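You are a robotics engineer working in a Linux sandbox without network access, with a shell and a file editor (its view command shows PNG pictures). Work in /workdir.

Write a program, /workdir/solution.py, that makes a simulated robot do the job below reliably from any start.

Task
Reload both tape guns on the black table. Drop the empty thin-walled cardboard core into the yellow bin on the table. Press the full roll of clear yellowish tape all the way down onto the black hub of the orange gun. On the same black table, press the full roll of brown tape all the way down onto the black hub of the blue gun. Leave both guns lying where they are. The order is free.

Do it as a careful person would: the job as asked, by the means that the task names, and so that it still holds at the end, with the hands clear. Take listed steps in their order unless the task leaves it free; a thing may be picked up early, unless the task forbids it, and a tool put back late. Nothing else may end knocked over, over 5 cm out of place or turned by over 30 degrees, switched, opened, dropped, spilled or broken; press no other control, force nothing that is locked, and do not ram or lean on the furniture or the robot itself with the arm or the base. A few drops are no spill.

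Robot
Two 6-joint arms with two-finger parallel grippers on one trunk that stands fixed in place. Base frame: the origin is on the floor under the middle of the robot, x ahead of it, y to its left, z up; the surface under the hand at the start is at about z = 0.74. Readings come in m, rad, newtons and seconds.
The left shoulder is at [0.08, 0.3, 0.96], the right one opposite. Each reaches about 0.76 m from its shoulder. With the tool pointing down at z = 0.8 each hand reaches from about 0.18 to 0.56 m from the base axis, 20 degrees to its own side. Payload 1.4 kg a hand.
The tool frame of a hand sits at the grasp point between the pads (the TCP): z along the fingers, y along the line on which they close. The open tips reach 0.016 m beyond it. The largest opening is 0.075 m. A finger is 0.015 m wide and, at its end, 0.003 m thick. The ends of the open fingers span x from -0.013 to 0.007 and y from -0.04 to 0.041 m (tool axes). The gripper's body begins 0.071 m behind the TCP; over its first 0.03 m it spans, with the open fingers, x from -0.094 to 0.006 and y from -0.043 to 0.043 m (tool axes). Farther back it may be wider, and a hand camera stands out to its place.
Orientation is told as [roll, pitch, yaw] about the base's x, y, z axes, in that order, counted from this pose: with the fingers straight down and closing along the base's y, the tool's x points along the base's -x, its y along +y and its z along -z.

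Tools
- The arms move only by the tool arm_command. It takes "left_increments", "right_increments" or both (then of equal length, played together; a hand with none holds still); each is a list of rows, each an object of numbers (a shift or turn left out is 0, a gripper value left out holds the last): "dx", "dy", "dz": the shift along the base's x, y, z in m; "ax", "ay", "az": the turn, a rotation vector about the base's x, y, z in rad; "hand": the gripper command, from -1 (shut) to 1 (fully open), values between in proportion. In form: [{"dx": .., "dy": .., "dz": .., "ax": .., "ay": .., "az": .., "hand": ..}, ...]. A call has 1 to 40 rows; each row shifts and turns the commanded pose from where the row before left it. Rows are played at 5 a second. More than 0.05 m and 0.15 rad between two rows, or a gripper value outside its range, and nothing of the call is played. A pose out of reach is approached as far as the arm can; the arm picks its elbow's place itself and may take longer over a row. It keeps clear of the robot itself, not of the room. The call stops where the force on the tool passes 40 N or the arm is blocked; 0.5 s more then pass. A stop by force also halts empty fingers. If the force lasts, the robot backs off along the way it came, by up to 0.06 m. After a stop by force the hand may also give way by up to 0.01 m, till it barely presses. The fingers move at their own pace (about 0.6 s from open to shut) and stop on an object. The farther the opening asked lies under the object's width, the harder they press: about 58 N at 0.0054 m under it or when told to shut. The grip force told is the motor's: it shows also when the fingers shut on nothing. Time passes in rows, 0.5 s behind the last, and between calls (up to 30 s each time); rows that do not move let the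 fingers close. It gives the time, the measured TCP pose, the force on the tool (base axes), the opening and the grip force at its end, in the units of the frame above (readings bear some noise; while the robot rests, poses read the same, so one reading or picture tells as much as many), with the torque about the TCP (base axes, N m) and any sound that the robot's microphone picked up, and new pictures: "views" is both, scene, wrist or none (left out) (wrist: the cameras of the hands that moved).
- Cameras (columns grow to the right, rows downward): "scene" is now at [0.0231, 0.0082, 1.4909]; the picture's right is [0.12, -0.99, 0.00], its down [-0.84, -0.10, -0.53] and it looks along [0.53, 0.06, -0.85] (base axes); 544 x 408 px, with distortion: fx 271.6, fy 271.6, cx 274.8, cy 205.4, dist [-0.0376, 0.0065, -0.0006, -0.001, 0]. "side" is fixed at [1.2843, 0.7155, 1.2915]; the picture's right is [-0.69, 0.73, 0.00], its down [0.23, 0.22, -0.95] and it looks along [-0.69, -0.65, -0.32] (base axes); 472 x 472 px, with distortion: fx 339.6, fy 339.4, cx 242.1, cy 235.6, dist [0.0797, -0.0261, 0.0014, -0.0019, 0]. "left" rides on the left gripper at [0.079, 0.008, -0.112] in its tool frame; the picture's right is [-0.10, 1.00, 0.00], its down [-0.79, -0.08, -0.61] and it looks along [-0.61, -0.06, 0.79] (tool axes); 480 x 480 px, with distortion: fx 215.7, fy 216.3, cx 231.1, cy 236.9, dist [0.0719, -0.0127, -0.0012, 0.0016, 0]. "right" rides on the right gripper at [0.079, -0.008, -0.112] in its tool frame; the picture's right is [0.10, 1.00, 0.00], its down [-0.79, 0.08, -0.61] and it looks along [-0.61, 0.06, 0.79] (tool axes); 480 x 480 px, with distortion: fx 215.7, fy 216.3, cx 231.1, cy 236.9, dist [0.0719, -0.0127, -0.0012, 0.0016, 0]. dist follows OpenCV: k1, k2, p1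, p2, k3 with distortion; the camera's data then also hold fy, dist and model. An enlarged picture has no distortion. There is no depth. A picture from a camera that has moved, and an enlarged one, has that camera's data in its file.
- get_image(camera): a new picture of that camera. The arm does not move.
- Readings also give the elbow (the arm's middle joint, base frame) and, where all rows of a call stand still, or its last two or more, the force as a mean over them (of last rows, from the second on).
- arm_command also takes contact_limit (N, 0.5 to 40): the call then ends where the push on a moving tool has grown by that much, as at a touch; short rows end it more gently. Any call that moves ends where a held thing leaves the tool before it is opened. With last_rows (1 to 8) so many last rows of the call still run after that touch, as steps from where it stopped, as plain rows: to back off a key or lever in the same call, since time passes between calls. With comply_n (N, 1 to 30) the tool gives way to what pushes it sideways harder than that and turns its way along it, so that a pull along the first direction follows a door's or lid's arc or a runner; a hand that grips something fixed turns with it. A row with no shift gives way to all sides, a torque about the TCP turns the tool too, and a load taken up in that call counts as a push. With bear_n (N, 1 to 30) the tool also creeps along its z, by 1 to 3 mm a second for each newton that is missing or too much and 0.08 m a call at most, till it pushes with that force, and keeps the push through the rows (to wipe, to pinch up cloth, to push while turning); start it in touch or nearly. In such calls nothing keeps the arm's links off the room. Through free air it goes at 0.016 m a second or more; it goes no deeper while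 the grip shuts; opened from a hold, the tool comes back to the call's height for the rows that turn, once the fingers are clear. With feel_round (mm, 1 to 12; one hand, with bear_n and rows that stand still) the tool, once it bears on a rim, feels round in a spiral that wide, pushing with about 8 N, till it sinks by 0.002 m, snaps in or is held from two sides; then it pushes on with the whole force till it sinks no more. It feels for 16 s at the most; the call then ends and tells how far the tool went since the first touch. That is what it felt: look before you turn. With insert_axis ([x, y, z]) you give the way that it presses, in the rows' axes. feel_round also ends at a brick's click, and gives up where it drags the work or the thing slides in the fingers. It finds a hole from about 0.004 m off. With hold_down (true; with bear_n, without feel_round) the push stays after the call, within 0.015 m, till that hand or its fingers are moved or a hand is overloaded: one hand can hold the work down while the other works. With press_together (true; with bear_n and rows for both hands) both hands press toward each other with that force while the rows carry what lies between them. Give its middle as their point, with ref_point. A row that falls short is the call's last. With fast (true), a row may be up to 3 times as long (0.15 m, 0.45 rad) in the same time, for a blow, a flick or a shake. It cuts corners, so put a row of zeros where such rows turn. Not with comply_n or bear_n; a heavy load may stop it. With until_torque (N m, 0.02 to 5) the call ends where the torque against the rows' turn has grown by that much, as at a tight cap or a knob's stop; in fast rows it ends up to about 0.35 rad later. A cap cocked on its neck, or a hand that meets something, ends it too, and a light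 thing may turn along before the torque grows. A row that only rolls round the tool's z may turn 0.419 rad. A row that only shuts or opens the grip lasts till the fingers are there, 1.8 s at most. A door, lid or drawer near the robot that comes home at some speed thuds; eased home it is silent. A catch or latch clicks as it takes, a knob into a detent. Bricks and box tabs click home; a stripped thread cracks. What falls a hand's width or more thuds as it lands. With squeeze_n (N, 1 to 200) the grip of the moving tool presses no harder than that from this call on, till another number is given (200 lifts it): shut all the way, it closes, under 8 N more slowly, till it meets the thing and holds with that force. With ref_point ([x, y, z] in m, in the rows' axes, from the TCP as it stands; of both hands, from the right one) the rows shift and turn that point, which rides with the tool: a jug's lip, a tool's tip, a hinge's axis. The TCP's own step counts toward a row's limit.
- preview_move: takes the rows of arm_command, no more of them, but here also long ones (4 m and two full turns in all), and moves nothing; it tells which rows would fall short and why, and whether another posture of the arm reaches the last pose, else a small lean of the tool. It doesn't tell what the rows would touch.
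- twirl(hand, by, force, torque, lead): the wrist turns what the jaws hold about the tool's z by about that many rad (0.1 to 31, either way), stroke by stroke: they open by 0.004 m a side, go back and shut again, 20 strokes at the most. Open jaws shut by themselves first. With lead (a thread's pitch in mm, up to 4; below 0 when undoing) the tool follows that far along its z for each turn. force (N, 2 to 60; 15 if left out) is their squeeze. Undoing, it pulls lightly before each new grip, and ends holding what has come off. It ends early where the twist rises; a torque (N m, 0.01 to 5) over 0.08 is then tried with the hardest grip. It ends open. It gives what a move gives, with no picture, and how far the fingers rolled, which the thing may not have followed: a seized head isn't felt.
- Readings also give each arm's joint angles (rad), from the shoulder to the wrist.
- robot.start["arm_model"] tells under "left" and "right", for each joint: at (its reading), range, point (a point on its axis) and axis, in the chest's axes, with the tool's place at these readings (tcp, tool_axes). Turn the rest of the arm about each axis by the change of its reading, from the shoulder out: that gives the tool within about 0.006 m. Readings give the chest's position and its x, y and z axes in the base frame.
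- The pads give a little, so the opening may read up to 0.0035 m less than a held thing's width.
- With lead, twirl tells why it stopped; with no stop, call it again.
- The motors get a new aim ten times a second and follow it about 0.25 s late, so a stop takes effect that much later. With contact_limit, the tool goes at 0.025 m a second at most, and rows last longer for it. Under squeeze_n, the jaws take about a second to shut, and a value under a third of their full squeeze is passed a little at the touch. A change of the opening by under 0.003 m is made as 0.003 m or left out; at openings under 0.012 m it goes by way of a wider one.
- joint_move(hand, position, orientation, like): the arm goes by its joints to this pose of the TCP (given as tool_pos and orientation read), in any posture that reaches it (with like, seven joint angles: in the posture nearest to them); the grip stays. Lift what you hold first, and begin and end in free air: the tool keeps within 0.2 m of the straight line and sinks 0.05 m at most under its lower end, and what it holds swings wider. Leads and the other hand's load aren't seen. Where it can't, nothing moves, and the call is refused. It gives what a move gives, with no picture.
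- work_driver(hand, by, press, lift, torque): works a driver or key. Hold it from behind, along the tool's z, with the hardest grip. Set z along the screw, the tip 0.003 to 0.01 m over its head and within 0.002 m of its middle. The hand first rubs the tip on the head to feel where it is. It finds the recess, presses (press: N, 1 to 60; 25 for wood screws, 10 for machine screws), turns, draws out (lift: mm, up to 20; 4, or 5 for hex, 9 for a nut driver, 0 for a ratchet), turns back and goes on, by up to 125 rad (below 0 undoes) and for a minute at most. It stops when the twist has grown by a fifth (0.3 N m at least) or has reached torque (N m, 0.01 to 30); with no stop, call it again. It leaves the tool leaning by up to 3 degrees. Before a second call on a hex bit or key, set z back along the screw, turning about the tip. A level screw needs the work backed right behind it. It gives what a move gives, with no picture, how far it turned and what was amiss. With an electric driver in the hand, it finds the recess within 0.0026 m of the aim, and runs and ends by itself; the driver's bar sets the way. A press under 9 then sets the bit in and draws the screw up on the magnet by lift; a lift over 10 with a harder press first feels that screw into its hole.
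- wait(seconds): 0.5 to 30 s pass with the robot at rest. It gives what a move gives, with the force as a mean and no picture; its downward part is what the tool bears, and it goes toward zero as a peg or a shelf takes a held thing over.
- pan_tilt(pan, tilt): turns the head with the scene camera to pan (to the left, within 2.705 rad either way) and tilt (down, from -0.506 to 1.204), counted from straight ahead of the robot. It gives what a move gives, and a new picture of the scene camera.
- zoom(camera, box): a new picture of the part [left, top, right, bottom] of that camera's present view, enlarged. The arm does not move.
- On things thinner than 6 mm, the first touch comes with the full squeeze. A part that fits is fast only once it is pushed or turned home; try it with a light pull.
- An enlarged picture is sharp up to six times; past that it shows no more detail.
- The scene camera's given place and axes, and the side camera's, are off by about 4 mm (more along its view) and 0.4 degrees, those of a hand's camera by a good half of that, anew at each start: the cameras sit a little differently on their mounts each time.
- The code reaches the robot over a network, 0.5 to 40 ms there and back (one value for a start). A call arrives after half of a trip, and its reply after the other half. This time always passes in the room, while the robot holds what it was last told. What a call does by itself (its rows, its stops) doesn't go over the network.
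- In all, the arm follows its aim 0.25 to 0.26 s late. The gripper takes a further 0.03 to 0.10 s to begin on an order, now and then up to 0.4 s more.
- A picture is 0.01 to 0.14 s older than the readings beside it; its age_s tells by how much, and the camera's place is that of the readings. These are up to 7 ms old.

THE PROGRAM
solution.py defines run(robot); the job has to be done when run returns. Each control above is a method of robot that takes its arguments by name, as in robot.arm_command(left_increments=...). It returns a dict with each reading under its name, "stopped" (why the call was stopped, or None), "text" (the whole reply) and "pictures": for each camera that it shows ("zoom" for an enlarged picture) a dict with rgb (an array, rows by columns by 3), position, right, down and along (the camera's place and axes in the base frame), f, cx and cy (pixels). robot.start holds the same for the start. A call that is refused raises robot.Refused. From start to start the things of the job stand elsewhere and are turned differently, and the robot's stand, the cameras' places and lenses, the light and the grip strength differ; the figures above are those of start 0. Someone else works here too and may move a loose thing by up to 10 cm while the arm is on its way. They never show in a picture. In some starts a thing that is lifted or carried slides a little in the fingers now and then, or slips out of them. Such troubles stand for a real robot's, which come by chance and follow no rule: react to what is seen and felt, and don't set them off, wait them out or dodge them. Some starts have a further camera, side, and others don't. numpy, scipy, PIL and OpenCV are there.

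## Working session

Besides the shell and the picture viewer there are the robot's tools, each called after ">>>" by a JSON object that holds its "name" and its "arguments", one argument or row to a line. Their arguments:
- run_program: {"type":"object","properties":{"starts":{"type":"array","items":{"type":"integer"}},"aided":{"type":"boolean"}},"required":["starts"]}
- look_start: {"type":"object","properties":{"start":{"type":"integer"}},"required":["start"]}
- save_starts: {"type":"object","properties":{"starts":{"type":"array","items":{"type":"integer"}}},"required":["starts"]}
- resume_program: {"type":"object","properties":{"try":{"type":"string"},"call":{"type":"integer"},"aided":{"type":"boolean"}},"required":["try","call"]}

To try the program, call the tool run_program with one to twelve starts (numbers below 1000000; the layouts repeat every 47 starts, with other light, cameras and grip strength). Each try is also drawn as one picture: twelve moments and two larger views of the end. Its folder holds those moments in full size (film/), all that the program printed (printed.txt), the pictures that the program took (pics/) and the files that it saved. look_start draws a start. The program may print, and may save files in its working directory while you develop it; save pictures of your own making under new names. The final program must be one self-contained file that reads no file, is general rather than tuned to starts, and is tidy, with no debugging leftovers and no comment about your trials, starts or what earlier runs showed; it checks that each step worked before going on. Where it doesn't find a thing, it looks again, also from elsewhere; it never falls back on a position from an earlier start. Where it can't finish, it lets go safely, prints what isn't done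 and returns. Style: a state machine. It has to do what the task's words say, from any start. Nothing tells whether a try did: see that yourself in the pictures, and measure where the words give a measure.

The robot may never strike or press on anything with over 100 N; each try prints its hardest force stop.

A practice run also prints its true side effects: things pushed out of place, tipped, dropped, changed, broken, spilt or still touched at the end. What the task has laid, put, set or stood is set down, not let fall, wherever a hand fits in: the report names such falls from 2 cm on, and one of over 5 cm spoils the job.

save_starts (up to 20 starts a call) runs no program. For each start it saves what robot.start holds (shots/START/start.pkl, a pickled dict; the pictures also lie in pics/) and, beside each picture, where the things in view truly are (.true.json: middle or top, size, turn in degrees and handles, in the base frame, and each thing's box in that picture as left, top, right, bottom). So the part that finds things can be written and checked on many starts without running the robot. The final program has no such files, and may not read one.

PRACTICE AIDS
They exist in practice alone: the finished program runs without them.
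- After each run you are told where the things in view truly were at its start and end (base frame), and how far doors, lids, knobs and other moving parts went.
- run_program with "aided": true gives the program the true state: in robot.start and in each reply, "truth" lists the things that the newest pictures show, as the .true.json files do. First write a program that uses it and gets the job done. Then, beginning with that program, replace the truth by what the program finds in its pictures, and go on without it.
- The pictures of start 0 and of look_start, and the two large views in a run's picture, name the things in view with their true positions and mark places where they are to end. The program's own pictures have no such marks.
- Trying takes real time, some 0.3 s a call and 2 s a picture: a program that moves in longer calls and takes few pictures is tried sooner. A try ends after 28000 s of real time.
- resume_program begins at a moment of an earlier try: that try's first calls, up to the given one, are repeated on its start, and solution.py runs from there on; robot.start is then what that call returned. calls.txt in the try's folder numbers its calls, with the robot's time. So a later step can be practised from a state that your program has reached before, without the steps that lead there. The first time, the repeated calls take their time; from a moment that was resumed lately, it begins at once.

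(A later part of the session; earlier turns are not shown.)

View /workdir/runs/042_start581218/film.png

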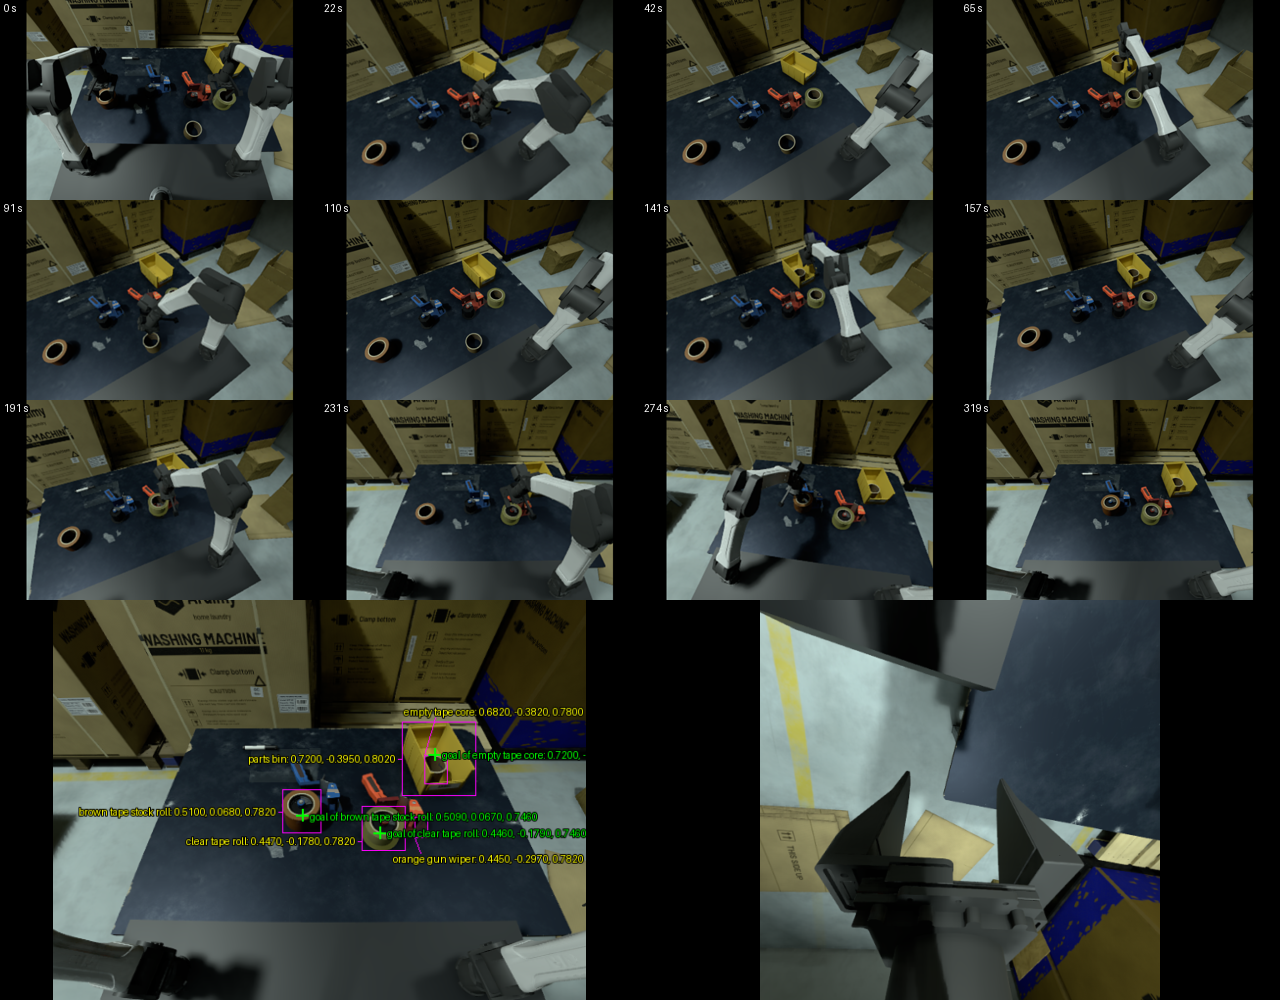

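```bash
cd /workdir; ls runs/042_start581218/pics | grep png | head -60; ls runs/042_start581218/film; cat src/g_job.py
```

```text
000_left.png
000_right.png
000_scene.png
000_side.png
004_scene.png
005_zoom.png
006_zoom.png
007_zoom.png
008_zoom.png
009_zoom.png
010_scene.png
011_zoom.png
014_right.png
022_scene.png
023_zoom.png
024_scene.png
025_zoom.png
026_zoom.png
027_zoom.png
028_zoom.png
029_zoom.png
030_scene.png
031_zoom.png
034_right.png
036_right.png
038_right.png
044_right.png
047_scene.png
048_right.png
049_zoom.png
073_scene.png
074_zoom.png
075_scene.png
076_zoom.png
077_zoom.png
078_zoom.png
079_zoom.png
080_zoom.png
081_scene.png
082_zoom.png
085_right.png
087_right.png
089_right.png
095_right.png
098_scene.png
099_right.png
100_zoom.png
111_scene.png
112_zoom.png
113_scene.png
114_zoom.png
115_zoom.png
116_zoom.png
117_zoom.png
118_scene.png
119_zoom.png
121_right.png
124_right.png
128_right.png
134_right.png
00_0s.png
01_22s.png
02_42s.png
03_65s.png
04_91s.png
05_110s.png
06_141s.png
07_157s.png
08_191s.png
09_231s.png
10_274s.png
11_319s.png

# ---------------------------------------------------------------- the job

HEAD_TILT = 0.95
HEAD_POSES = [(0.0, HEAD_TILT), (0.6, HEAD_TILT), (-0.6, HEAD_TILT), (0.0, 0.7), (0.0, 1.2)]
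MOST_TRIPS, MOST_PRESSES = 8, 4                 # for each tube
MOST_SETBACKS = 24                              # after so many, no new step is begun
SEATED_WITHIN = 0.003                           # a roll this near to its seat is home
SAFE_DEPTH = 0.010                              # a shallower hold is taken anew
TIP_ROOM = 0.011                                # kept over a hub, as a fingertip can wedge between hub and roll
CORE_PATCH = 400                                # square millimetres of the bin's yellow that a core in it hides
TOUCH_FORCE, MOUNT_FORCE, PRESS_FORCE = 8.0, 16.0, 14.0
UNDONE = {"core": "the empty core is not in the yellow bin",
          "clear": "the clear roll is not pressed home on the orange gun",
          "brown": "the brown roll is not pressed home on the blue gun"}


class State(Enum):
    SURVEY = auto()
    CHOOSE = auto()
    APPROACH = auto()
    GRASP = auto()
    DROP = auto()
    ALIGN = auto()
    MOUNT = auto()
    STAND = auto()
    PRESS = auto()
    RECOVER = auto()
    END = auto()


class Job:
    """The state machine. Each state is a method that returns the next state or raises a Setback."""

    def __init__(self, robot):
        self.link = Link(robot)
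        self.arms = [Arm(self.link, name) for name in ("left", "right")]
        self.eyes = Eyes(self.link)
        self.world = World()
        self.kind = self.arm = self.errand = self.held = self.empty_bin = None
        self.finished = set()
        self.trips, self.presses = Counter(), Counter()
        self.setbacks = []

    def run(self):
        steps = {State.SURVEY: self.survey, State.CHOOSE: self.choose, State.APPROACH: self.approach,
                 State.GRASP: self.grasp, State.DROP: self.drop, State.ALIGN: self.align, State.MOUNT: self.mount,
                 State.STAND: self.stand, State.PRESS: self.press, State.RECOVER: self.recover}
        state = State.SURVEY
        while state is not State.END:
            try:
                state = steps[state]()
            except Setback as setback:
                print(f"Setback in {state.name}: {setback}.")
                self.setbacks.append(state)
                state = State.RECOVER if len(self.setbacks) < MOST_SETBACKS + 4 else State.END
        for kind, text in UNDONE.items():
            if not self.done(kind):
                print(f"Not done: {text}.")

    # -- what several states share

    def done(self, kind):
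        """Whether the last survey shows a tube where it belongs; a roll must have been pressed, too."""
        rim, height = self.world.tubes.get(kind), self.world.over_seat(kind)
        if kind == "core":
            return self.world.in_bin(rim.centre) if rim else kind in self.finished
        return kind in self.finished and height is not None and height < SEATED_WITHIN

    def workable(self, kind):
        """Whether a tube still needs work, and it and its goal have been found."""
        goal = self.world.bin if kind == "core" else self.world.guns.get(GUN_OF[kind])
        return goal is not None and kind in self.world.tubes and not self.done(kind)

    def travel(self, arm, goal, opening=None, without=()):
        """Move an arm to a pose by a way that is clear of the things."""
        arm.play(plan_way(arm, self.world, goal, without), opening, still=1)
        arm.lead = np.zeros(6)
        arm.learn(*goal)

    def park(self):
        """Bring both hands to the sides, clear of the things and out of the head camera's view."""
        for arm in self.arms:
            if not arm.parked:
                self.travel(arm, arm.rest, without=[self.kind])
                arm.told = arm.pose

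    def rim_near(self, view, rim, **options):
        return find_rim(view, rim.centre, rim.normal, full=self.kind != "core", **options)

    def sight(self, rim, within):
        """A tube by the hand camera: its rim as the arm must aim for it, and the hand's skew."""
        seen = self.rim_near(self.eyes.from_hand(self.arm), rim, within=0.03, lean=0.12)
        if seen:
            skew, position = turn_onto(rim.normal, seen.normal), self.arm.pose[0]
            centre = position + skew.T @ (seen.centre - position)
            note('bias', (centre - rim.centre) * 1000, np.degrees(turn_vector(skew)), seen.support)
            if np.linalg.norm(centre - rim.centre) < within:
                return Rim(centre, rim.normal), skew
        raise Setback(f"the {self.kind} tube isn't where it was")

    def check_hold(self):
        """See that the tube is in the fingers, and measure how it lies there."""
        arm = self.arm
        if not arm.pinches(self.kind):
            raise Setback(f"the {self.kind} tube isn't in the hand")
        if arm.load.in_sight:
            position, axes = arm.pose
            seen = self.rim_near(self.eyes.from_hand(arm), arm.load.rim(position, axes), least=0.35, lean=0.2)
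            if seen is None:
                raise Setback(f"the {self.kind} tube isn't seen in the hand")
            arm.load = Load(self.kind, (seen.centre - position) @ axes, seen.normal @ axes)
            note('load', arm.load.centre * 1000, np.degrees(arm.load.normal), 'depth', (arm.load.centre - TIP) @ arm.load.normal * 1000, seen.support)

    def check_bin(self):
        """See whether the core has arrived: it hides yellow that showed while the bin was empty."""
        self.eyes.overview()
        hidden = (self.empty_bin > 0.5) & (self.eyes.bin_mouth(self.world.bin) < 0.25)
        self.empty_bin = None
        note('core patch', hidden.sum())
        if hidden.sum() > CORE_PATCH:
            self.finished.add("core")

    def held_rim(self):
        """The held tube's rim as the head camera sees it, or None."""
        expected = self.arm.load.rim(*self.arm.pose)
        return self.rim_near(self.eyes.close_up(expected.centre, 0.08), expected, within=0.025, lean=0.2)

    def seek_fallen(self, kind, gun):
        """Look on for a roll that wasn't found standing. It may hide the knob of its gun, given as last seen."""
        world = self.world
        rim, found = world.tubes.get(kind), world.guns.get(GUN_OF[kind])
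        for pan, tilt in HEAD_POSES:
            if rim is None:
                self.eyes.aim(pan, tilt)
                rim = self.eyes.find_fallen(kind, gun)
        if rim is None:
            return
        world.tubes[kind] = rim
        plausible = found and min(gap_xy(found.foot, rim.foot), gap_xy(found.foot, gun.foot)) < 0.035
        if rim.crowds(gun) and not plausible:
            perched = rim.tilt < LYING and gap_xy(rim.foot, gun.foot) < RADIUS[kind]
            world.guns[GUN_OF[kind]] = Placed(flat(rim.foot) + TABLE * UP, gun.heading) if perched else gun

    def let_go(self, play):
        """Open the fingers on a tube that has its support, and draw them out of it."""
        arm = self.arm
        arm.relax()
        arm.grip(wall(self.kind) + play)
        arm.load = None
        arm.rise(0.06)

    # -- the states

    def survey(self):
        """Take the arms out of the way and look at the whole table."""
        self.park()
        if self.empty_bin is not None:
            self.check_bin()
        last, world = self.world, World(ground=self.world.ground)
        wanted = set(RADIUS) - (self.finished & {"core"})
        for pan, tilt in HEAD_POSES:
            self.eyes.aim(pan, tilt)
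            world.bin = world.bin or self.eyes.find_bin()
            self.eyes.find_tubes(world, wanted)
            for colour in GUN_OF.values():
                gun = world.guns.get(colour) or self.eyes.find_gun(colour, last.guns.get(colour))
                if gun:
                    world.guns[colour] = gun
            if world.bin and len(world.guns) == len(GUN_OF) and wanted <= set(world.tubes):
                break
        self.world = world
        for kind, colour in GUN_OF.items():
            gun = last.guns.get(colour) or world.guns.get(colour)
            if gun:
                self.seek_fallen(kind, gun)
        return State.CHOOSE

    def choose(self):
        """Pick the next step from what the table shows."""
        if len(self.setbacks) >= MOST_SETBACKS:
            return State.END
        todo = [kind for kind in RADIUS if self.workable(kind)]
        on_hub = [kind for kind in todo if self.world.over_seat(kind) is not None]
        for kind in on_hub:
            if self.presses[kind] < MOST_PRESSES:
                self.kind = kind
                self.presses[kind] += 1
                return State.PRESS
        loose = [kind for kind in todo if kind not in on_hub and self.trips[kind] < MOST_TRIPS]
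        for relay in (False, True):
            for kind in loose:
                self.errand = plan_errand(self.arms, self.world, kind, self.eyes.whole.position, relay)
                if self.errand:
                    self.kind, self.arm = kind, self.errand.arm
                    self.finished.discard(kind)
                    self.trips[kind] += 1
                    self.face_goal()
                    return State.APPROACH
        return State.END

    def face_goal(self):
        """Turn the head to where the tube is to go, and take a fresh look at that place."""
        goal = self.world.bin if self.kind == "core" else self.world.guns[GUN_OF[self.kind]]
        self.eyes.aim(bearing(goal.foot), HEAD_TILT)
        if self.kind == "core":
            self.world.bin = self.eyes.find_bin() or goal
            self.empty_bin = self.eyes.bin_mouth(self.world.bin)
        elif self.errand.goal == "hub":
            foot = self.eyes.knob_near(goal.foot, GUN_OF[self.kind])
            if foot is None:
                raise Setback(f"the {GUN_OF[self.kind]} gun's hub isn't where it was")
            goal.foot = foot

    def approach(self):
        """Bring the open fingers round the tube's wall, guided by the hand camera."""
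        arm, load, axes, rim = self.arm, self.errand.load, self.errand.axes, self.errand.rim
        self.travel(arm, pose_for(load, rim.centre + HOVER * rim.normal, axes), wall(self.kind) + GRASP_PLAY)
        for leeway, height, within in ((0.04, 0.04, 0.005), (0.012, 0.0, 0.003)):
            rim, skew = self.sight(rim, leeway)
            arm.settle(pose_for(load, rim.centre + height * rim.normal, axes)[0], skew @ axes, within)
        if load.in_sight:
            rim, _ = self.sight(rim, 0.012)
        miss = pose_for(load, rim.centre, axes)[0] - arm.pose[0]
        note('miss', miss * 1000, arm.lead * 1000)
        if np.linalg.norm(miss) > 0.009:
            raise Setback("the fingers don't get down beside the wall")
        return State.GRASP

    def grasp(self):
        """Shut the fingers, lift a little and see that the tube came along."""
        arm = self.arm
        arm.grip(0.0)
        if not arm.pinches(self.kind):
            raise Setback(f"the fingers shut to {arm.gap * 1000:.0f} mm, which isn't the wall")
        arm.load = self.errand.load
        arm.rise(0.05)
        self.check_hold()
        if arm.load.depth < SAFE_DEPTH:
            raise Setback(f"the {self.kind} tube hangs on the very fingertips")
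        return {"bin": State.DROP, "hub": State.ALIGN, "table": State.STAND}[self.errand.goal]

    def drop(self):
        """Carry the core into the bin's mouth and let it go."""
        arm = self.arm
        cost, way = plan_drop(arm, self.world, arm.load, self.eyes.whole.position)
        if not np.isfinite(cost):
            raise Setback("the bin can't be reached with this hold")
        position, axes, sink = way
        self.travel(arm, (position + sink * UP, axes), without=["core"])
        if self.eyes.has_moved(self.world.bin.foot, "yellow"):
            raise Setback("the bin isn't where it was")
        self.check_hold()
        seen = self.held_rim()
        if seen:
            position = position + arm.load.rim(*arm.pose).centre - seen.centre
        note('drop shift', (position - way[0]) * 1000, 'sink', sink, 'aim', self.world.bin.to_own(way[0] + axes @ (arm.load.centre - 0.036 * arm.load.normal)) * 1000)
        for share in (0.5, 0.0):
            arm.steer(position + share * sink * UP, axes)
        arm.grip(DROP_OPENING)
        arm.grip(0.0)
        if arm.pinches("core"):
            raise Setback("the core hangs on a finger")
        arm.load = None
        arm.rise(sink)
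        return State.SURVEY

    def align(self):
        """Carry the roll over its hub and line it up, guided by the head camera."""
        arm, colour = self.arm, GUN_OF[self.kind]
        hub = self.world.guns[colour].foot
        cost, axes = plan_mount(arm, self.world, arm.load, self.eyes.whole.position)
        if not np.isfinite(cost):
            raise Setback("the hub can't be reached with this hold")
        self.travel(arm, pose_for(arm.load, standing_at(hub, 0.14).centre, axes), without=[self.kind])
        if self.eyes.has_moved(hub, colour):
            raise Setback(f"the {colour} gun isn't where it was")
        self.check_hold()
        for attempt, height in enumerate((0.125, 0.11, 0.096, 0.084, 0.084, 0.084, 0.096, 0.084, 0.084, 0.084, 0.084)):
            rim = self.held = self.held_rim()
            if rim is None:
                raise Setback(f"the head camera doesn't see the held {self.kind} roll")
            note('align', (rim.foot - hub) * 1000, np.degrees(rim.normal[:2]), rim.support)
            leeway = max(1.0, attempt / 6)
            if rim.foot[2] < TABLE + 0.092 and gap_xy(rim.foot, hub) < 0.0025 * leeway and rim.tilt < 0.025 * leeway:
                return State.MOUNT
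            (position, axes), straight = arm.pose, turn_onto(rim.normal, UP)
            arm.steer(hub + height * UP + straight @ (position - rim.foot), straight @ axes)
        raise Setback("the roll can't be lined up with the hub")

    def mount(self):
        """Push the roll down over the hub until the inner finger nears the hub's top, and let it go."""
        arm = self.arm
        lowest = max(HUB_TOP + TIP_ROOM + arm.load.depth - TUBE_HEIGHT, SEAT)
        left = arm.push_down(self.held.foot[2] - TABLE - lowest, MOUNT_FORCE)
        note('mount left', left * 1000)
        if lowest + left > 0.045:
            rim = self.held_rim()
            if rim is None or rim.foot[2] > TABLE + ON_HUB:
                raise Setback("the roll jams on top of the hub")
        self.let_go(RELEASE_PLAY)
        return State.SURVEY

    def stand(self):
        """Set the held tube down on the free place nearest to the errand's spot."""
        arm, last = self.arm, self.world.tubes[self.kind]
        spots = [*free_spots(self.world, self.kind), *([last.foot] if last.low else [])]
        for spot in sorted(spots, key=lambda spot: gap_xy(spot, self.errand.spot)):
            cost, axes = plan_stand(arm, self.world, arm.load, spot)
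            if np.isfinite(cost):
                goal = pose_for(arm.load, standing_at(spot, 0.045).centre, axes)
                self.travel(arm, goal, without=[self.kind])
                arm.steer(*goal)
                arm.push_down(0.09, TOUCH_FORCE)
                self.let_go(GRASP_PLAY)
                return State.SURVEY
        raise Setback("no free place is within reach")

    def press(self):
        """Press on the roll's face with both fingertips."""
        rim = self.world.tubes[self.kind]
        options = [(plan_press(arm, self.world, self.kind, rim), arm) for arm in self.arms]
        (cost, axes, offset), arm = min(options, key=lambda option: option[0][0])
        if not np.isfinite(cost):
            raise Setback("no hand reaches the roll to press it")
        self.arm = arm
        self.travel(arm, (rim.centre + offset + HOVER * UP, axes), OPEN)
        for leeway, height in ((0.04, 0.035), (0.012, 0.012)):
            rim, skew = self.sight(rim, leeway)
            arm.settle(rim.centre + offset + height * UP, skew @ axes, 0.005)
        arm.push_down(0.1, PRESS_FORCE * (1.7 if self.kind in self.finished else 1.0))
        note('pressed', arm.push, (arm.pose[0] - rim.centre - offset) * 1000)
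        arm.relax()
        arm.rise(0.06)
        self.finished.add(self.kind)
        return State.SURVEY

    def recover(self):
        """Get the hand clear after a setback; a tube that is still held is set down first."""
        arm = self.arm
        if arm is None or arm.parked:
            return State.SURVEY
        if arm.load and arm.pinches(self.kind):
            if self.setbacks[-2:] != [State.STAND] * 2:
                self.errand.spot = self.world.tubes[self.kind].foot
                if arm.push > TOUCH_FORCE:
                    arm.relax()
                arm.rise(0.05)
                return State.STAND
            arm.push_down(0.3, TOUCH_FORCE)
        if arm.opening == 0:
            self.let_go(GRASP_PLAY)
        else:
            arm.relax()
            arm.rise(0.06)
        return State.SURVEY


def run(robot):
    Job(robot).run()
```

```bash
cd /workdir; cat src/f_plan.py; cat src/a_base.py
```

```text
# ---------------------------------------------------------------- planning

GRIP_LENGTH, GRIP_DEPTH = 0.026, 0.017          # how far the fingers reach along a wall, and at least down it
HOVER = 0.075                                   # height over a rim from which the hand comes down
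WAY_CLEARANCE, SAG = 0.025, 0.13                # room kept on the way, and more per squared metre of reach
BENT_ELBOW = 0.75                               # a straighter arm has little reach left to make up for its sag
YAWS = np.radians(np.arange(-180.0, 180.0, 10.0))


def nominal_load(kind, pitch, side):
    """Where an upright tube lies in a hand that takes its wall; side is where its middle is."""
    axes = tool_axes(0.0, pitch)
    middle = (RADIUS[kind] + BORE) / 2 - 0.001
    depth = max(GRIP_LENGTH * np.cos(pitch), GRIP_DEPTH)
    centre = axes @ TIP + [0.009 * np.cos(pitch) - depth * np.tan(pitch) / 2, side * middle, depth]
    return Load(kind, centre @ axes, UP @ axes)


def pose_for(load, centre, axes):
    """The tool's pose that puts a load's rim at a centre."""
    return centre - apply(axes, load.centre), axes


def rate(arm, world, position, axes, opening, without, load=None):
    """The cost of poses for nearness to joint ends and obstacles; infinite where they won't do."""
    angles, slack = arm.linkage.angles(position, axes), arm.linkage.slack(position, axes)
    centres, radii = arm.balls(position, axes, opening, load)
    clear = world.clearance(centres, radii, without)
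    shoulder, elbow = (arm.linkage.joints(angles)[..., i, None, :] for i in (0, 1))
    upper = shoulder + np.linspace(0, 1, 6)[:, None] * (elbow - shoulder)
    camera = position + apply(axes, CAMERA)
    clear = np.minimum(clear, np.linalg.norm(upper - camera[..., None, :], axis=-1).min(-1) - 0.08)
    cost = 4 * np.maximum(0.3 - slack, 0) + 100 * np.maximum(0.025 - clear, 0) + 0.25 * abs(angles[..., 4:]).sum(-1)
    cost += 2 * np.maximum(np.linalg.norm(position - arm.linkage.base, axis=-1) - 0.45, 0)
    return np.where((slack > 0.07) & (clear > 0.005), cost, np.inf)


def hiding_cost(arm, eye, load, position, axes):
    """The cost of poses for how much of a held rim the arm hides from the head camera."""
    centres, radii = arm.balls(position, axes, wall(load.kind))
    joints = arm.linkage.joints(arm.linkage.angles(position, axes))
    limbs = [joints[..., i, :] * (1 - share) + joints[..., i + 1, :] * share
             for i, count in ((1, 5), (2, 3)) for share in np.linspace(0, 1, count)]
    centres = np.concatenate([centres, np.stack(limbs, -2)], -2) - eye
    radii = np.r_[radii, np.full(len(limbs), 0.045)]
    rim = position[..., None, :] + (load.centre + CARD * spokes(load.normal, 16)) @ np.swapaxes(axes, -1, -2) - eye
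    along = unit(rim) @ np.swapaxes(centres, -1, -2)
    off = (centres ** 2).sum(-1)[..., None, :] - along ** 2
    hidden = ((off < radii ** 2) & (along < np.linalg.norm(rim, axis=-1)[..., None])).any(-1).mean(-1)
    return 8 * np.maximum(hidden - 0.25, 0)


def best_axes(arm, world, load, rim, heights, opening, without, eye=None):
    """The best way round a tube for a hand that holds it at some heights over a rim: cost and tool axes."""
    straight = turn_onto(FINGERS_DOWN @ load.normal, UP) @ FINGERS_DOWN
    ways = turn_onto(UP, rim.normal) @ turn(np.multiply.outer(YAWS, UP)) @ straight
    centres = rim.centre + np.multiply.outer(heights, rim.normal)
    position, axes = pose_for(load, centres, np.repeat(ways[:, None], len(heights), 1))
    cost = rate(arm, world, position, axes, opening, without)
    if eye is not None:
        cost += hiding_cost(arm, eye, load, position, axes)
    elbow = arm.linkage.angles(position, axes)[..., 2].min(1)
    cost = cost.max(1) + 4 * np.maximum(BENT_ELBOW - elbow, 0)
    return cost.min(), ways[cost.argmin()]


def standing_at(spot, lift=0.0):
    """The rim of a tube that stands upright at a spot, or that much above it."""
    return Rim(flat(spot) + (TABLE + TUBE_HEIGHT + lift) * UP, UP)


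def plan_pick(arm, world, load, rim):
    return best_axes(arm, world, load, rim, [0.0, 0.04, HOVER, 0.1], wall(load.kind) + GRASP_PLAY, [load.kind])


def plan_mount(arm, world, load, eye):
    colour = GUN_OF[load.kind]
    seat = standing_at(world.guns[colour].foot, SEAT)
    opening = wall(load.kind) + RELEASE_PLAY
    return best_axes(arm, world, load, seat, [0.012, 0.06, 0.135], opening, [load.kind, colour], eye)


def plan_stand(arm, world, load, spot):
    return best_axes(arm, world, load, standing_at(spot), [0.0, 0.04, 0.1], wall(load.kind) + GRASP_PLAY, [load.kind])


def plan_drop(arm, world, load, eye):
    """The best pose from which to let the core go into the bin: cost, and position, axes, the way down to it."""
    own = grid(span(0.06, 0.015), span(0.014, 0.007), [0.0]).reshape(-1, 3)
    spots = world.bin.to_base(own)
    toward = bearing(world.bin.foot - arm.linkage.base)
    turns = grid(toward + span(0.6, 0.15), np.radians(np.arange(10.0, 91.0, 10.0))).reshape(-1, 2)
    axes = tool_axes(*turns.T)
    tilt = np.arccos(np.clip(apply(axes, load.normal)[:, 2], -1, 1))
    middle = load.centre - TUBE_HEIGHT / 2 * load.normal
    above = TABLE + BIN_SIZE[2] + 0.08
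    position = spots[:, None] - apply(axes, middle) + (above - TABLE) * UP
    spot, way = np.nonzero((arm.linkage.slack(position, axes) > 0.07) & (tilt < 1.15))
    if not len(spot):
        return np.inf, None
    position, axes = position[spot, way], axes[way]
    body = load.balls()
    inside = world.bin.to_own(position[:, None] + body[:, :3] @ np.swapaxes(axes, -1, -2))
    room = ((BIN_SIZE[:2] / 2 - [0.012, 0.005] - abs(inside[..., :2])).min(-1) - body[:, 3]).min(1)
    cost = np.where(room > 0.008, 100 * np.maximum(0.03 - room, 0), np.inf)
    cost += 1.5 * tilt[way] ** 2 + 0.5 * abs(turns[way, 0] - toward)
    keep = np.argsort(cost)[:60]
    cost = cost[keep] + 0.6 * hiding_cost(arm, eye, load, position[keep], axes[keep])
    sinks = np.arange(0.0, 0.15, 0.02)
    position = position[keep, None] - np.multiply.outer(sinks, UP)
    axes = np.repeat(axes[keep, None], len(sinks), 1)
    on_way = np.maximum.accumulate(rate(arm, world, position, axes, DROP_OPENING, ["core"], load), 1)
    cost = cost[:, None] + on_way + 10 * (sinks[-1] - sinks)
    best = np.unravel_index(cost.argmin(), cost.shape)
    return cost[best], (position[best], axes[best], sinks[best[1]])


def plan_press(arm, world, kind, rim):
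    """The best way to put both open fingertips on a roll's face: cost, axes, TCP from the rim."""
    ways = grid(YAWS, np.radians(np.arange(10.0, 66.0, 5.0)), [-1.0, 1.0]).reshape(-1, 3)
    axes = tool_axes(ways[:, 0], ways[:, 1])
    chord = 0.027 * ways[:, 2:] * heading(ways[:, 0])
    offset = chord - apply(axes, TIP)
    heights = np.array([-0.004, 0.03, HOVER])
    position = rim.centre + offset[:, None] + np.multiply.outer(heights, UP)
    stack = np.repeat(axes[:, None], len(heights), 1)
    cost = rate(arm, world, position, stack, OPEN, [kind, GUN_OF[kind]]).max(1)
    cost += np.where(arm.linkage.slack(position[:, 0] - 0.04 * UP, axes) > 0.05, 0, np.inf)
    cost += 1.5 * abs(ways[:, 1] - 0.35) + 0.3 * (ways[:, 2] > 0) + 400 * chord @ flat(rim.normal)
    best = cost.argmin()
    return cost[best], axes[best], offset[best]


@dataclass
class Errand:
    """One tube's trip: which arm takes it how by which rim, and to where ("hub", "bin" or "table")."""
    cost: float
    arm: Arm
    load: Load
    rim: Rim
    axes: np.ndarray
    goal: str
    spot: np.ndarray = None


def holds(kind):
    """The ways to hold a tube, with what each costs."""
    best = 0.6 if kind == "core" else 0.4
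    for pitch in np.radians(np.arange(0.0, 41.0 if kind == "core" else 61.0, 5.0)):
        for side in (1, -1):
            yield 2.5 * abs(pitch - best), nominal_load(kind, pitch, side)


def rank_holds(arms, kind, ending):
    """Every arm and hold for which an ending can be planned, the cheapest first."""
    ways = [(cost + ending(arm, load)[0], arm, load) for arm in arms for cost, load in holds(kind)]
    return sorted((way for way in ways if np.isfinite(way[0])), key=lambda way: way[0])


def best_errand(world, rim, ways, goal, spot=None):
    """The cheapest of the ranked ways with which the tube can also be picked up, or None."""
    best = None
    for cost, arm, load in ways:
        if best and cost >= best.cost:
            break
        for end in [rim, Rim(rim.foot, -rim.normal)] if rim.tilt > LYING else [rim]:
            extra, axes = plan_pick(arm, world, load, end)
            if np.isfinite(extra) and (best is None or cost + extra < best.cost):
                best = Errand(cost + extra, arm, load, end, axes, goal, spot)
    return best


def free_spots(world, kind):
    """Places with room for a tube; they lie between where things stand or stood, so they are on the table."""
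    feet = world.ground + [rim.foot for rim in world.tubes.values()] + [gun.foot for gun in world.guns.values()]
    feet += [gun.to_base([0.19, 0.025, 0]) for gun in world.guns.values()]
    hull = cv2.convexHull(np.array(feet, np.float32)[:, :2].copy())
    spots = grid(np.arange(0.2, 0.8, 0.03), span(0.7, 0.03), [TABLE + 0.03]).reshape(-1, 3)
    spots = spots[[cv2.pointPolygonTest(hull, (float(x), float(y)), True) > -0.01 for x, y, _ in spots]]
    ring = spots[:, None] + np.vstack([np.zeros(3), (RADIUS[kind] - 0.005) * spokes(UP, 12), 0.025 * spokes(UP, 6)])
    return spots[world.clearance(ring, 0.005, [kind]) > 0.02]


def plan_relay(arms, world, kind, ways):
    """A trip to a free place from which the tube can be brought home."""
    rim = world.tubes[kind]
    options = []
    for spot in free_spots(world, kind):
        onward = best_errand(world, standing_at(spot), ways[:3], "table")
        if onward and gap_xy(spot, rim.centre) > 0.04:
            options.append((onward.cost + 2 * gap_xy(spot, rim.centre), spot))
    for _, spot in sorted(options, key=lambda option: option[0])[:8]:
        stands = rank_holds(arms, kind, lambda arm, load: plan_stand(arm, world, load, spot))
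        errand = best_errand(world, rim, stands, "table", spot)
        if errand:
            return errand
    return None


def plan_errand(arms, world, kind, eye, relay):
    """The trip that brings a tube home or, with relay and failing that, nearer to it.

    A roll that crowds its hub is first stood on the table, so that the hub can be seen afresh.
    """
    rim, gun = world.tubes[kind], world.guns.get(GUN_OF.get(kind))
    ending, goal = (plan_mount, "hub") if gun else (plan_drop, "bin")
    ways = rank_holds(arms, kind, lambda arm, load: ending(arm, world, load, eye))
    errand = best_errand(world, rim, ways, goal)
    if ways and ((relay and errand is None) or (gun and rim.crowds(gun))):
        return plan_relay(arms, world, kind, ways) or errand
    return errand


def ladder(linkage, position, axes, floor):
    """The arm's angles at steps straight above a pose, from a floor up, as far as it reaches well."""
    steps = position + np.multiply.outer(np.arange(0.0, 0.25, 0.015), UP)
    axes = np.repeat(axes[None], len(steps), 0)
    top = max(np.minimum.accumulate(linkage.slack(steps, axes) > 0.15).sum(), 1)
    return linkage.angles(steps, axes)[min((steps[:, 2] < floor).sum(), top - 1):top]


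def low_stretch(arm, world, goal, wanted, without):
    """Poses by which a load goes toward a goal just over the table, for as far as that way is free."""
    position, axes = arm.told
    centres, radii = arm.balls(position, axes, arm.gap, arm.load)
    lift = max(TABLE + wanted + 0.005 - (centres[:, 2] - radii).min(), 0.0)
    shares = np.linspace(0, 1, 30)[:, None]
    positions = position + lift * UP + shares * flat(goal[0] - position)
    turns = turn(shares * turn_vector(goal[1] @ axes.T)) @ axes
    clear = world.clearance(*arm.balls(positions, turns, arm.gap, arm.load), without)
    free = np.minimum.accumulate((clear >= wanted) & (arm.linkage.slack(positions, turns) > 0.15))
    return list(zip(positions[free], turns[free]))


def plan_way(arm, world, goal, without):
    """Poses from where the tool is told to be to a goal: up as far as needed, across, and down.

    A full roll tumbles far if it falls from a height, so it goes up only where something is in its way.
    """
    linkage, start = arm.linkage, [arm.told]
    wanted = WAY_CLEARANCE + SAG * max(gap_xy(end[0], linkage.base) for end in (arm.told, goal)) ** 2
    if arm.load and arm.load.kind != "core":
        start += low_stretch(arm, world, goal, wanted, without)
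    ends = start[-1], goal
    floor = TABLE if arm.load else max(end[0][2] for end in ends)
    here, there = (ladder(linkage, *end, floor) for end in ends)
    heights = grid(*(linkage.pose(steps)[0][:, 2] for steps in (here, there)))
    effort = 4 * heights.max(-1) + heights.sum(-1)
    best = None
    for i, j in sorted(np.ndindex(effort.shape), key=effort.__getitem__):
        path = linkage.pose(here[i] + np.linspace(0, 1, 40)[:, None] * (there[j] - here[i]))
        clear = world.clearance(*arm.balls(*path, max(arm.gap, arm.opening), arm.load), without).min()
        if best is None or clear > best[0] + 0.002:
            best = clear, path
        if clear >= wanted:
            break
    if best[0] < 0.003:
        raise Setback(f"no free way for the {arm.name} arm")
    note('way', best[0] * 1000, 'low', gap_xy(start[0][0], start[-1][0]), 'z', ends[0][0][2], best[1][0][0, 2], best[1][0][:, 2].max(), best[1][0][-1, 2], goal[0][2])
    return paced([*start, *zip(*best[1]), goal], 0.028 if arm.load else 0.04)


def paced(poses, pace):
    """A way through poses, cut into rows of about `pace` metres that start and end gently."""
    positions = np.array([position for position, _ in poses])
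    turns = Rotation.from_matrix([axes for _, axes in poses])
    shifts, spins = np.linalg.norm(np.diff(positions, axis=0), axis=1), (turns[1:] * turns[:-1].inv()).magnitude()
    times = np.r_[0, np.cumsum(np.maximum(shifts / pace, spins / 0.12) + 1e-6)]
    count = int(times[-1] * 1.15) + 2
    share = np.arange(1, count + 1) / count
    moments = np.minimum(times[-1] * (share - 0.5 * np.sin(2 * np.pi * share) / (2 * np.pi)), times[-1])
    places = np.stack([np.interp(moments, times, values) for values in positions.T], -1)
    return list(zip(places, Slerp(times, turns)(moments).as_matrix()))
"""Reload two tape guns and drop the spent core into the bin.

The core and the two rolls are all "tubes": each is found by the bright cardboard rim at its
upper end and is taken by its wall. The head camera finds the things and guides each roll
onto its hub; the hand cameras guide the grasps and the pressing. The job is a state machine
that surveys the table after each step and picks the next one from what it sees:

    SURVEY -> CHOOSE -> APPROACH -> GRASP -> DROP            -> SURVEY    (core into the bin)
                                          -> ALIGN -> MOUNT  -> SURVEY    (roll onto its hub)
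                                          -> STAND           -> SURVEY    (to a handier place)
                     -> PRESS                                -> SURVEY    (roll all the way down)
                     -> END

A step whose check fails leads to RECOVER, which sets down what is held and clears the hand.
"""
from collections import Counter
from dataclasses import dataclass, field
from enum import Enum, auto

import cv2
import numpy as np
from scipy.ndimage import map_coordinates, maximum_filter
from scipy.optimize import least_squares, minimize
from scipy.spatial.transform import Rotation, Slerp

# Sizes of the things, in metres.
TABLE = 0.740                                   # height of the table's top
TUBE_HEIGHT = 0.072
BORE, CARD = 0.0384, 0.0421                     # inner and outer radius of the cardboard
RADIUS = {"core": CARD, "clear": 0.058, "brown": 0.056}
TAPE_EDGE, TAPE_INSET = 0.0579, 0.0006          # a full roll's outer edge: radius, depth under the rim
SEAT, HUB_TOP, KNOB_TOP = 0.0063, 0.072, 0.0893  # heights of a gun's parts over the table
ON_HUB = HUB_TOP - 0.005                        # a roll whose foot is lower has the hub in its bore
BIN_SIZE = np.array([0.235, 0.150, 0.125])
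GUN_OF = {"clear": "orange", "brown": "blue"}

# Openings of the gripper: the widest, and the play beside a wall when taking it and letting it go.
OPEN = 0.075
GRASP_PLAY = 0.026
RELEASE_PLAY = 0.016
DROP_OPENING = 0.03

# The tilts from which a roll counts as askew, and as lying on its side.
ASKEW, LYING = 0.38, 1.2

# The least scores at which a knob, the bin and a fallen roll count as found.
KNOB_MATCH = 0.58
BIN_MATCH = 1.7
ROLL_MATCH = 1.1

UP = np.array([0.0, 0.0, 1.0])
FINGERS_DOWN = np.diag([-1.0, 1.0, -1.0])


# ---------------------------------------------------------------- geometry

def wall(kind):
    """The thickness of a tube's wall."""
    return RADIUS[kind] - BORE


def unit(v):
    return v / np.maximum(np.linalg.norm(v, axis=-1, keepdims=True), 1e-12)


def turn(vector):
    return Rotation.from_rotvec(vector).as_matrix()


def turn_vector(matrix):
    return Rotation.from_matrix(matrix).as_rotvec()


def turn_onto(a, b):
    """The smallest rotation that takes the unit vector a to b."""
    return turn(unit(np.cross(a, b)) * angle_between(a, b))


def angle_between(a, b):
    return float(np.arctan2(np.linalg.norm(np.cross(a, b)), a @ b))


def flat(v):
    return np.asarray(v) * [1.0, 1.0, 0.0]


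def gap_xy(a, b):
    return float(np.linalg.norm(flat(a - b)))


def heading(angle):
    angle = np.asarray(angle, float)
    return np.stack([np.cos(angle), np.sin(angle), np.zeros_like(angle)], -1)


def bearing(v):
    return float(np.arctan2(v[1], v[0]))


def spokes(normal, count):
    """Unit vectors evenly spread round a normal."""
    return heading(np.arange(count) * 2 * np.pi / count) @ turn_onto(UP, normal).T


def grid(*axes):
    return np.stack(np.meshgrid(*axes, indexing="ij"), -1)


def span(half, step):
    """Evenly spaced values from -half to half."""
    count = int(round(half / step))
    return np.arange(-count, count + 1) * step


def peaks(score, apart, count):
    """Indices of the highest local maxima of an array."""
    found = np.argwhere((score == maximum_filter(score, apart)) & (score > 0))
    return [tuple(i) for i in sorted(found, key=lambda i: -score[tuple(i)])[:count]]


def polish(score, start, steps):
    """The local maximum of a score near a start, and the score there."""
    simplex = np.vstack([start, start + np.diag(steps)])
    options = dict(initial_simplex=simplex, xatol=steps[0] / 15, fatol=1e-3, maxfev=30 * len(start))
    result = minimize(lambda x: -score(x), start, method="Nelder-Mead", options=options)
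    return result.x, -result.fun
```

```bash
cd /workdir; P=runs/042_start581218/pics; python3 mont.py 3 /tmp/m.png 1.0 $P/030_scene.png $P/047_scene.png $P/073_scene.png $P/048_right.png $P/049_zoom.png $P/099_right.png; cat src/d_arm.py
```

```text
# ---------------------------------------------------------------- the arms

CAMERA = np.array([0.079, 0.0, -0.112])         # the hand camera, in the tool's axes
TIP = np.array([0.007, 0.0, 0.016])             # the fingertips' leading corner, likewise


class Setback(Exception):
    """A step did not go as planned."""


def tool_axes(yaw, pitch):
    """Tool axes for fingers that close level and lean forward by pitch along a heading."""
    yaw, pitch = np.broadcast_arrays(yaw, pitch)
    ahead, cos, sin = heading(yaw), np.cos(pitch)[..., None], np.sin(pitch)[..., None]
    return np.stack([-cos * ahead - sin * UP, np.cross(UP, ahead), sin * ahead - cos * UP], -1)


def apply(axes, vector):
    return (axes @ np.asarray(vector)[..., None])[..., 0]


class Linkage:
    """Closed-form kinematics of an arm, in the angles swing, shoulder, elbow, bend, lean, roll."""

    def __init__(self, model, chest):
        joints = [0, 1, 3, 4, 5, 6]
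        point = np.array(model["point"])[joints] + chest
        axis = unit(np.array(model["axis"])[joints])
        tcp, axes = np.array(model["tcp"]) + chest, np.array(model["tool_axes"]).T
        wrist = point[5] + axis[5] * ((point[4] - point[5]) @ axis[5])
        self.base = np.array([point[0, 0], point[0, 1], point[1, 2]])
        self.offset = gap_xy(point[1], point[0])
        self.upper, self.fore, self.link = np.linalg.norm(np.diff([*point[1:4], wrist], axis=0), axis=1)
        self.wrist = (wrist - tcp) @ axes
        now = self.angles(tcp, axes)
        sense = []
        for i in range(6):
            nudge = turn(0.01 * axis[i])
            sense.append(np.sign(self.angles(point[i] + nudge @ (tcp - point[i]), nudge @ axes)[i] - now[i]))
        ranges = np.array(model["range"])[joints] - np.array(model["at"])[joints, None]
        self.low, self.high = np.sort(now[:, None] + np.array(sense)[:, None] * ranges, axis=1).T
        self.low[2] = max(self.low[2], 0.25)

    def angles(self, position, axes):
        """The angles that put the tool at a pose."""
        wrist = position + apply(axes, self.wrist) - self.base
        swing = np.arctan2(wrist[..., 1], wrist[..., 0])
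        ahead, fingers = heading(swing), axes[..., 2]
        pitch = np.arctan2((fingers * ahead).sum(-1), -fingers[..., 2])
        lean = np.arcsin(np.clip((fingers * np.cross(UP, ahead)).sum(-1), -1, 1))
        out = np.hypot(wrist[..., 0], wrist[..., 1]) - self.offset - self.link * np.sin(pitch)
        rise = wrist[..., 2] + self.link * np.cos(pitch)
        cosine = (out ** 2 + rise ** 2 - self.upper ** 2 - self.fore ** 2) / (2 * self.upper * self.fore)
        elbow = np.arccos(np.clip(cosine, -1, 1)) - np.maximum(cosine - 1, 0)
        shoulder = np.arctan2(out, rise) - np.arctan2(self.fore * np.sin(elbow), self.upper + self.fore * np.cos(elbow))
        back = tool_axes(swing, pitch)[..., 0]
        roll = np.arctan2((axes[..., 0] * np.cross(fingers, back)).sum(-1), (axes[..., 0] * back).sum(-1))
        return np.stack([swing, shoulder, elbow, np.pi - pitch - shoulder - elbow, lean, roll], -1)

    def joints(self, angles):
        """Places of the shoulder, the elbow, the forearm's end and the wrist."""
        ahead = heading(angles[..., 0])
        slopes = np.cumsum(angles[..., 1:4], -1)[..., None]
        lengths = np.array([self.upper, self.fore, self.link])[:, None]
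        links = lengths * (np.sin(slopes) * ahead[..., None, :] + np.cos(slopes) * UP)
        shoulder = (self.base + self.offset * ahead)[..., None, :]
        return np.concatenate([shoulder, shoulder + np.cumsum(links, -2)], -2)

    def pose(self, angles):
        """The tool's pose at these angles."""
        level = tool_axes(angles[..., 0], np.pi - angles[..., 1:4].sum(-1))
        axes = level @ Rotation.from_euler("XZ", angles[..., 4:] * [-1, 1]).as_matrix()
        return self.joints(angles)[..., 3, :] - apply(axes, self.wrist), axes

    def slack(self, position, axes):
        """How far the joint nearest to its end is from it; below zero the pose is out of reach."""
        angles = self.angles(position, axes)
        return np.minimum(angles - self.low, self.high - angles).min(-1)

    def nearest(self, position, axes):
        """The pose itself or, where that is out of reach, one close to it."""
        if self.slack(position, axes) >= 0:
            return position, axes
        angles = self.angles(position, axes)
        angles[1:4] += np.array([-0.5, 1.0, -0.5]) * max(self.low[2] - angles[2], 0)
        return self.pose(np.clip(angles, self.low, self.high))


@dataclass
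class Load:
    """A tube in the fingers: its rim's centre and normal in the tool's axes."""
    kind: str
    centre: np.ndarray
    normal: np.ndarray

    @property
    def in_sight(self):
        """Whether the hand camera stands far enough above the rim to measure it."""
        return (CAMERA - self.centre) @ self.normal > 0.03

    @property
    def depth(self):
        """How far the fingertips reach into the tube."""
        return (self.centre - TIP) @ self.normal

    def rim(self, position, axes):
        return Rim(position + apply(axes, self.centre), apply(axes, self.normal))

    def balls(self):
        """Balls (x, y, z, radius) that fill the tube, in the tool's axes."""
        out, size = spokes(self.normal, 12), 0.012
        top, bottom = (self.centre - depth * self.normal for depth in (size, TUBE_HEIGHT - size))
        ring = (RADIUS[self.kind] - size) * out
        rings = [top + ring, bottom + ring, bottom + 0.02 * out[::3]]
        return np.pad(np.concatenate(rings), ((0, 0), (0, 1)), constant_values=size)


def hand_balls(opening):
    """Balls (x, y, z, radius) that fill the gripper and its camera, in the tool's axes."""
    finger = [(0.003, 0.002, 0.012, 0.004), (-0.006, 0.002, 0.012, 0.004), (0.001, 0.004, -0.006, 0.006),
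              (-0.014, 0.003, -0.006, 0.005), (-0.001, 0.008, -0.026, 0.009), (-0.024, 0.006, -0.026, 0.008),
              (-0.004, 0.012, -0.047, 0.012), (-0.04, 0.01, -0.047, 0.012), (-0.006, 0.016, -0.068, 0.014),
              (-0.045, 0.014, -0.068, 0.014), (-0.084, 0.008, -0.068, 0.011)]
    fingers = [(x, side * (opening / 2 + y), z, r) for side in (1, -1) for x, y, z, r in finger]
    body = [(x, y, -0.09, 0.022) for x in (-0.015, -0.045, -0.075) for y in (-0.024, 0.024)]
    wrist = [(-0.044, 0, -0.13, 0.034), (-0.044, 0, -0.17, 0.04)]
    camera = [(0.02, 0, -0.126, 0.01), (0.05, 0, -0.124, 0.01), (0.085, 0, -0.12, 0.026)]
    return np.array(fingers + body + wrist + camera)


class Arm:
    """One arm: what it was last told, what it reads, and its moves.

    The soft joints stop short of what they are told, so the arm keeps a lead (shift and turn)
    that it adds to its orders.
    """

    def __init__(self, link, name):
        self.link, self.name = link, name
        self.linkage = Linkage(link.reply["arm_model"][name], np.array(link.reply["chest position"]))
        self.load = None
        self.opening = OPEN
        self.told = self.pose
        self.lead = np.zeros(6)
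        outward = np.sign(self.linkage.base[1]) * 1.45
        aside = flat(self.linkage.base) + 0.26 * heading(outward) + (TABLE + 0.235) * UP
        self.rest = aside, tool_axes(outward, 0.0)

    @property
    def pose(self):
        reply = self.link.reply
        axes = Rotation.from_euler("xyz", reply[self.name + "_orientation"]).as_matrix() @ FINGERS_DOWN
        return np.array(reply[self.name + "_tool_pos"], float), axes

    @property
    def gap(self):
        return self.link.reply[self.name + "_finger_gap"]

    @property
    def push(self):
        """The upward force on the tool."""
        return self.link.reply[self.name + "_wrist_force"][2]

    @property
    def parked(self):
        return gap_xy(self.pose[0], self.rest[0]) < 0.05

    def pinches(self, kind):
        """Whether the fingers are shut on something as thick as that tube's wall."""
        return self.opening == 0 and max(wall(kind) - 0.005, 0.002) < self.gap < wall(kind) + 0.007

    def balls(self, position, axes, opening, load=None):
        """The hand, and what it holds, as balls in the base frame."""
        local = hand_balls(opening) if load is None else np.vstack([hand_balls(opening), load.balls()])
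        return position[..., None, :] + local[:, :3] @ np.swapaxes(axes, -1, -2), local[:, 3]

    def play(self, poses, opening=None, still=0):
        """Send the tool through the poses, a row each, then stand for some rows."""
        rows, (position, axes) = [], self.told
        for next_position, next_axes in (self.linkage.nearest(*pose) for pose in poses):
            step = np.r_[next_position - position, turn_vector(next_axes @ axes.T)]
            parts = int(max(np.linalg.norm(step[:3]) / 0.049, np.linalg.norm(step[3:]) / 0.148)) + 1
            rows += [dict(zip(("dx", "dy", "dz", "ax", "ay", "az"), map(float, step / parts))) for _ in range(parts)]
            position, axes = next_position, next_axes
        rows += [{"dx": 0.0} for _ in range(still)]
        if opening is not None:
            rows[0]["hand"] = float(np.clip(2 * opening / OPEN - 1, -1, 1))
            self.opening = opening
        for first in range(0, len(rows), 40):
            reply = self.link.call("arm_command", **{self.name + "_increments": rows[first:first + 40]})
            if reply["stopped"] or "as far as the arm can" in reply["text"]:
                self.told, self.lead = self.pose, np.zeros(6)
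                raise Setback(f"the {self.name} arm stopped: {reply['stopped'] or 'out of reach'}")
        self.told = position, axes

    def line(self, position, axes, pace=0.02, opening=None, still=1):
        """Tell the tool a straight way to a pose."""
        start, start_axes = self.told
        spin = turn_vector(axes @ start_axes.T)
        count = int(max(np.linalg.norm(position - start) / pace, np.linalg.norm(spin) / 0.08)) + 1
        shares = np.arange(1, count + 1) / count
        self.play([(start + (position - start) * s, turn(spin * s) @ start_axes) for s in shares], opening, still)

    def steer(self, position, axes, pace=0.012):
        """Move to a pose, leading the soft joints by what they fell short the last time."""
        self.line(position + self.lead[:3], turn(self.lead[3:]) @ axes, pace)
        return self.learn(position, axes)

    def settle(self, position, axes, within=0.003):
        """Steer to a pose again and again until the tool is there."""
        for _ in range(4):
            if abs(self.steer(position, axes)[:3]).max() < within:
                break

    def learn(self, position, axes):
        """Add to the lead how far the tool is from a pose that it was to reach; gives that miss."""
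        reached, reached_axes = self.pose
        miss = np.r_[position - reached, turn_vector(axes @ reached_axes.T)]
        limit = np.repeat([0.035, 0.1], 3)
        self.lead = np.clip(self.lead + miss, -limit, limit)
        return miss

    def take_lead(self):
        """Take the lead from what the tool is told now; gives the tool's pose."""
        self.lead = np.zeros(6)
        self.learn(*self.told)
        return self.pose

    def rise(self, height):
        """Go straight up, at first in short steps that hold the tool to its line."""
        position, axes = self.take_lead()
        for step in (0.01, 0.02, height):
            self.steer(position + step * UP, axes, pace=0.015)

    def push_down(self, distance, force):
        """Sink straight by a distance, or until the tool presses with a force; gives the distance left."""
        position, axes = self.take_lead()
        left, ordered, lift = distance, 0.0, self.lead[2]
        while left > 0.003:
            lag, strain = ordered - (distance - left), self.pose[0][2] - self.told[0][2]
            if lag > 0.1 or strain > 0.06 or (lag > 0.012 and self.push > force):
                break
            ordered += min(left, 0.01)
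            self.lead[2] = lift
            self.steer(position - ordered * UP, axes, pace=0.006)
            left = distance - (position[2] - self.pose[0][2])
        return left

    def relax(self):
        """Stop straining against what the tool rests on."""
        self.line(*self.pose)
        self.lead = np.zeros(6)

    def grip(self, opening):
        self.play([], opening, still=4)


class Link:
    """The robot, with its newest readings."""

    def __init__(self, robot):
        self.robot, self.reply = robot, robot.start

    def call(self, name, **arguments):
        try:
            reply = getattr(self.robot, name)(**arguments)
        except self.robot.Refused as refusal:
            raise Setback(f"{name} was refused: {refusal}") from refusal
        if "left_tool_pos" in reply:
            self.reply = reply
        return reply
```

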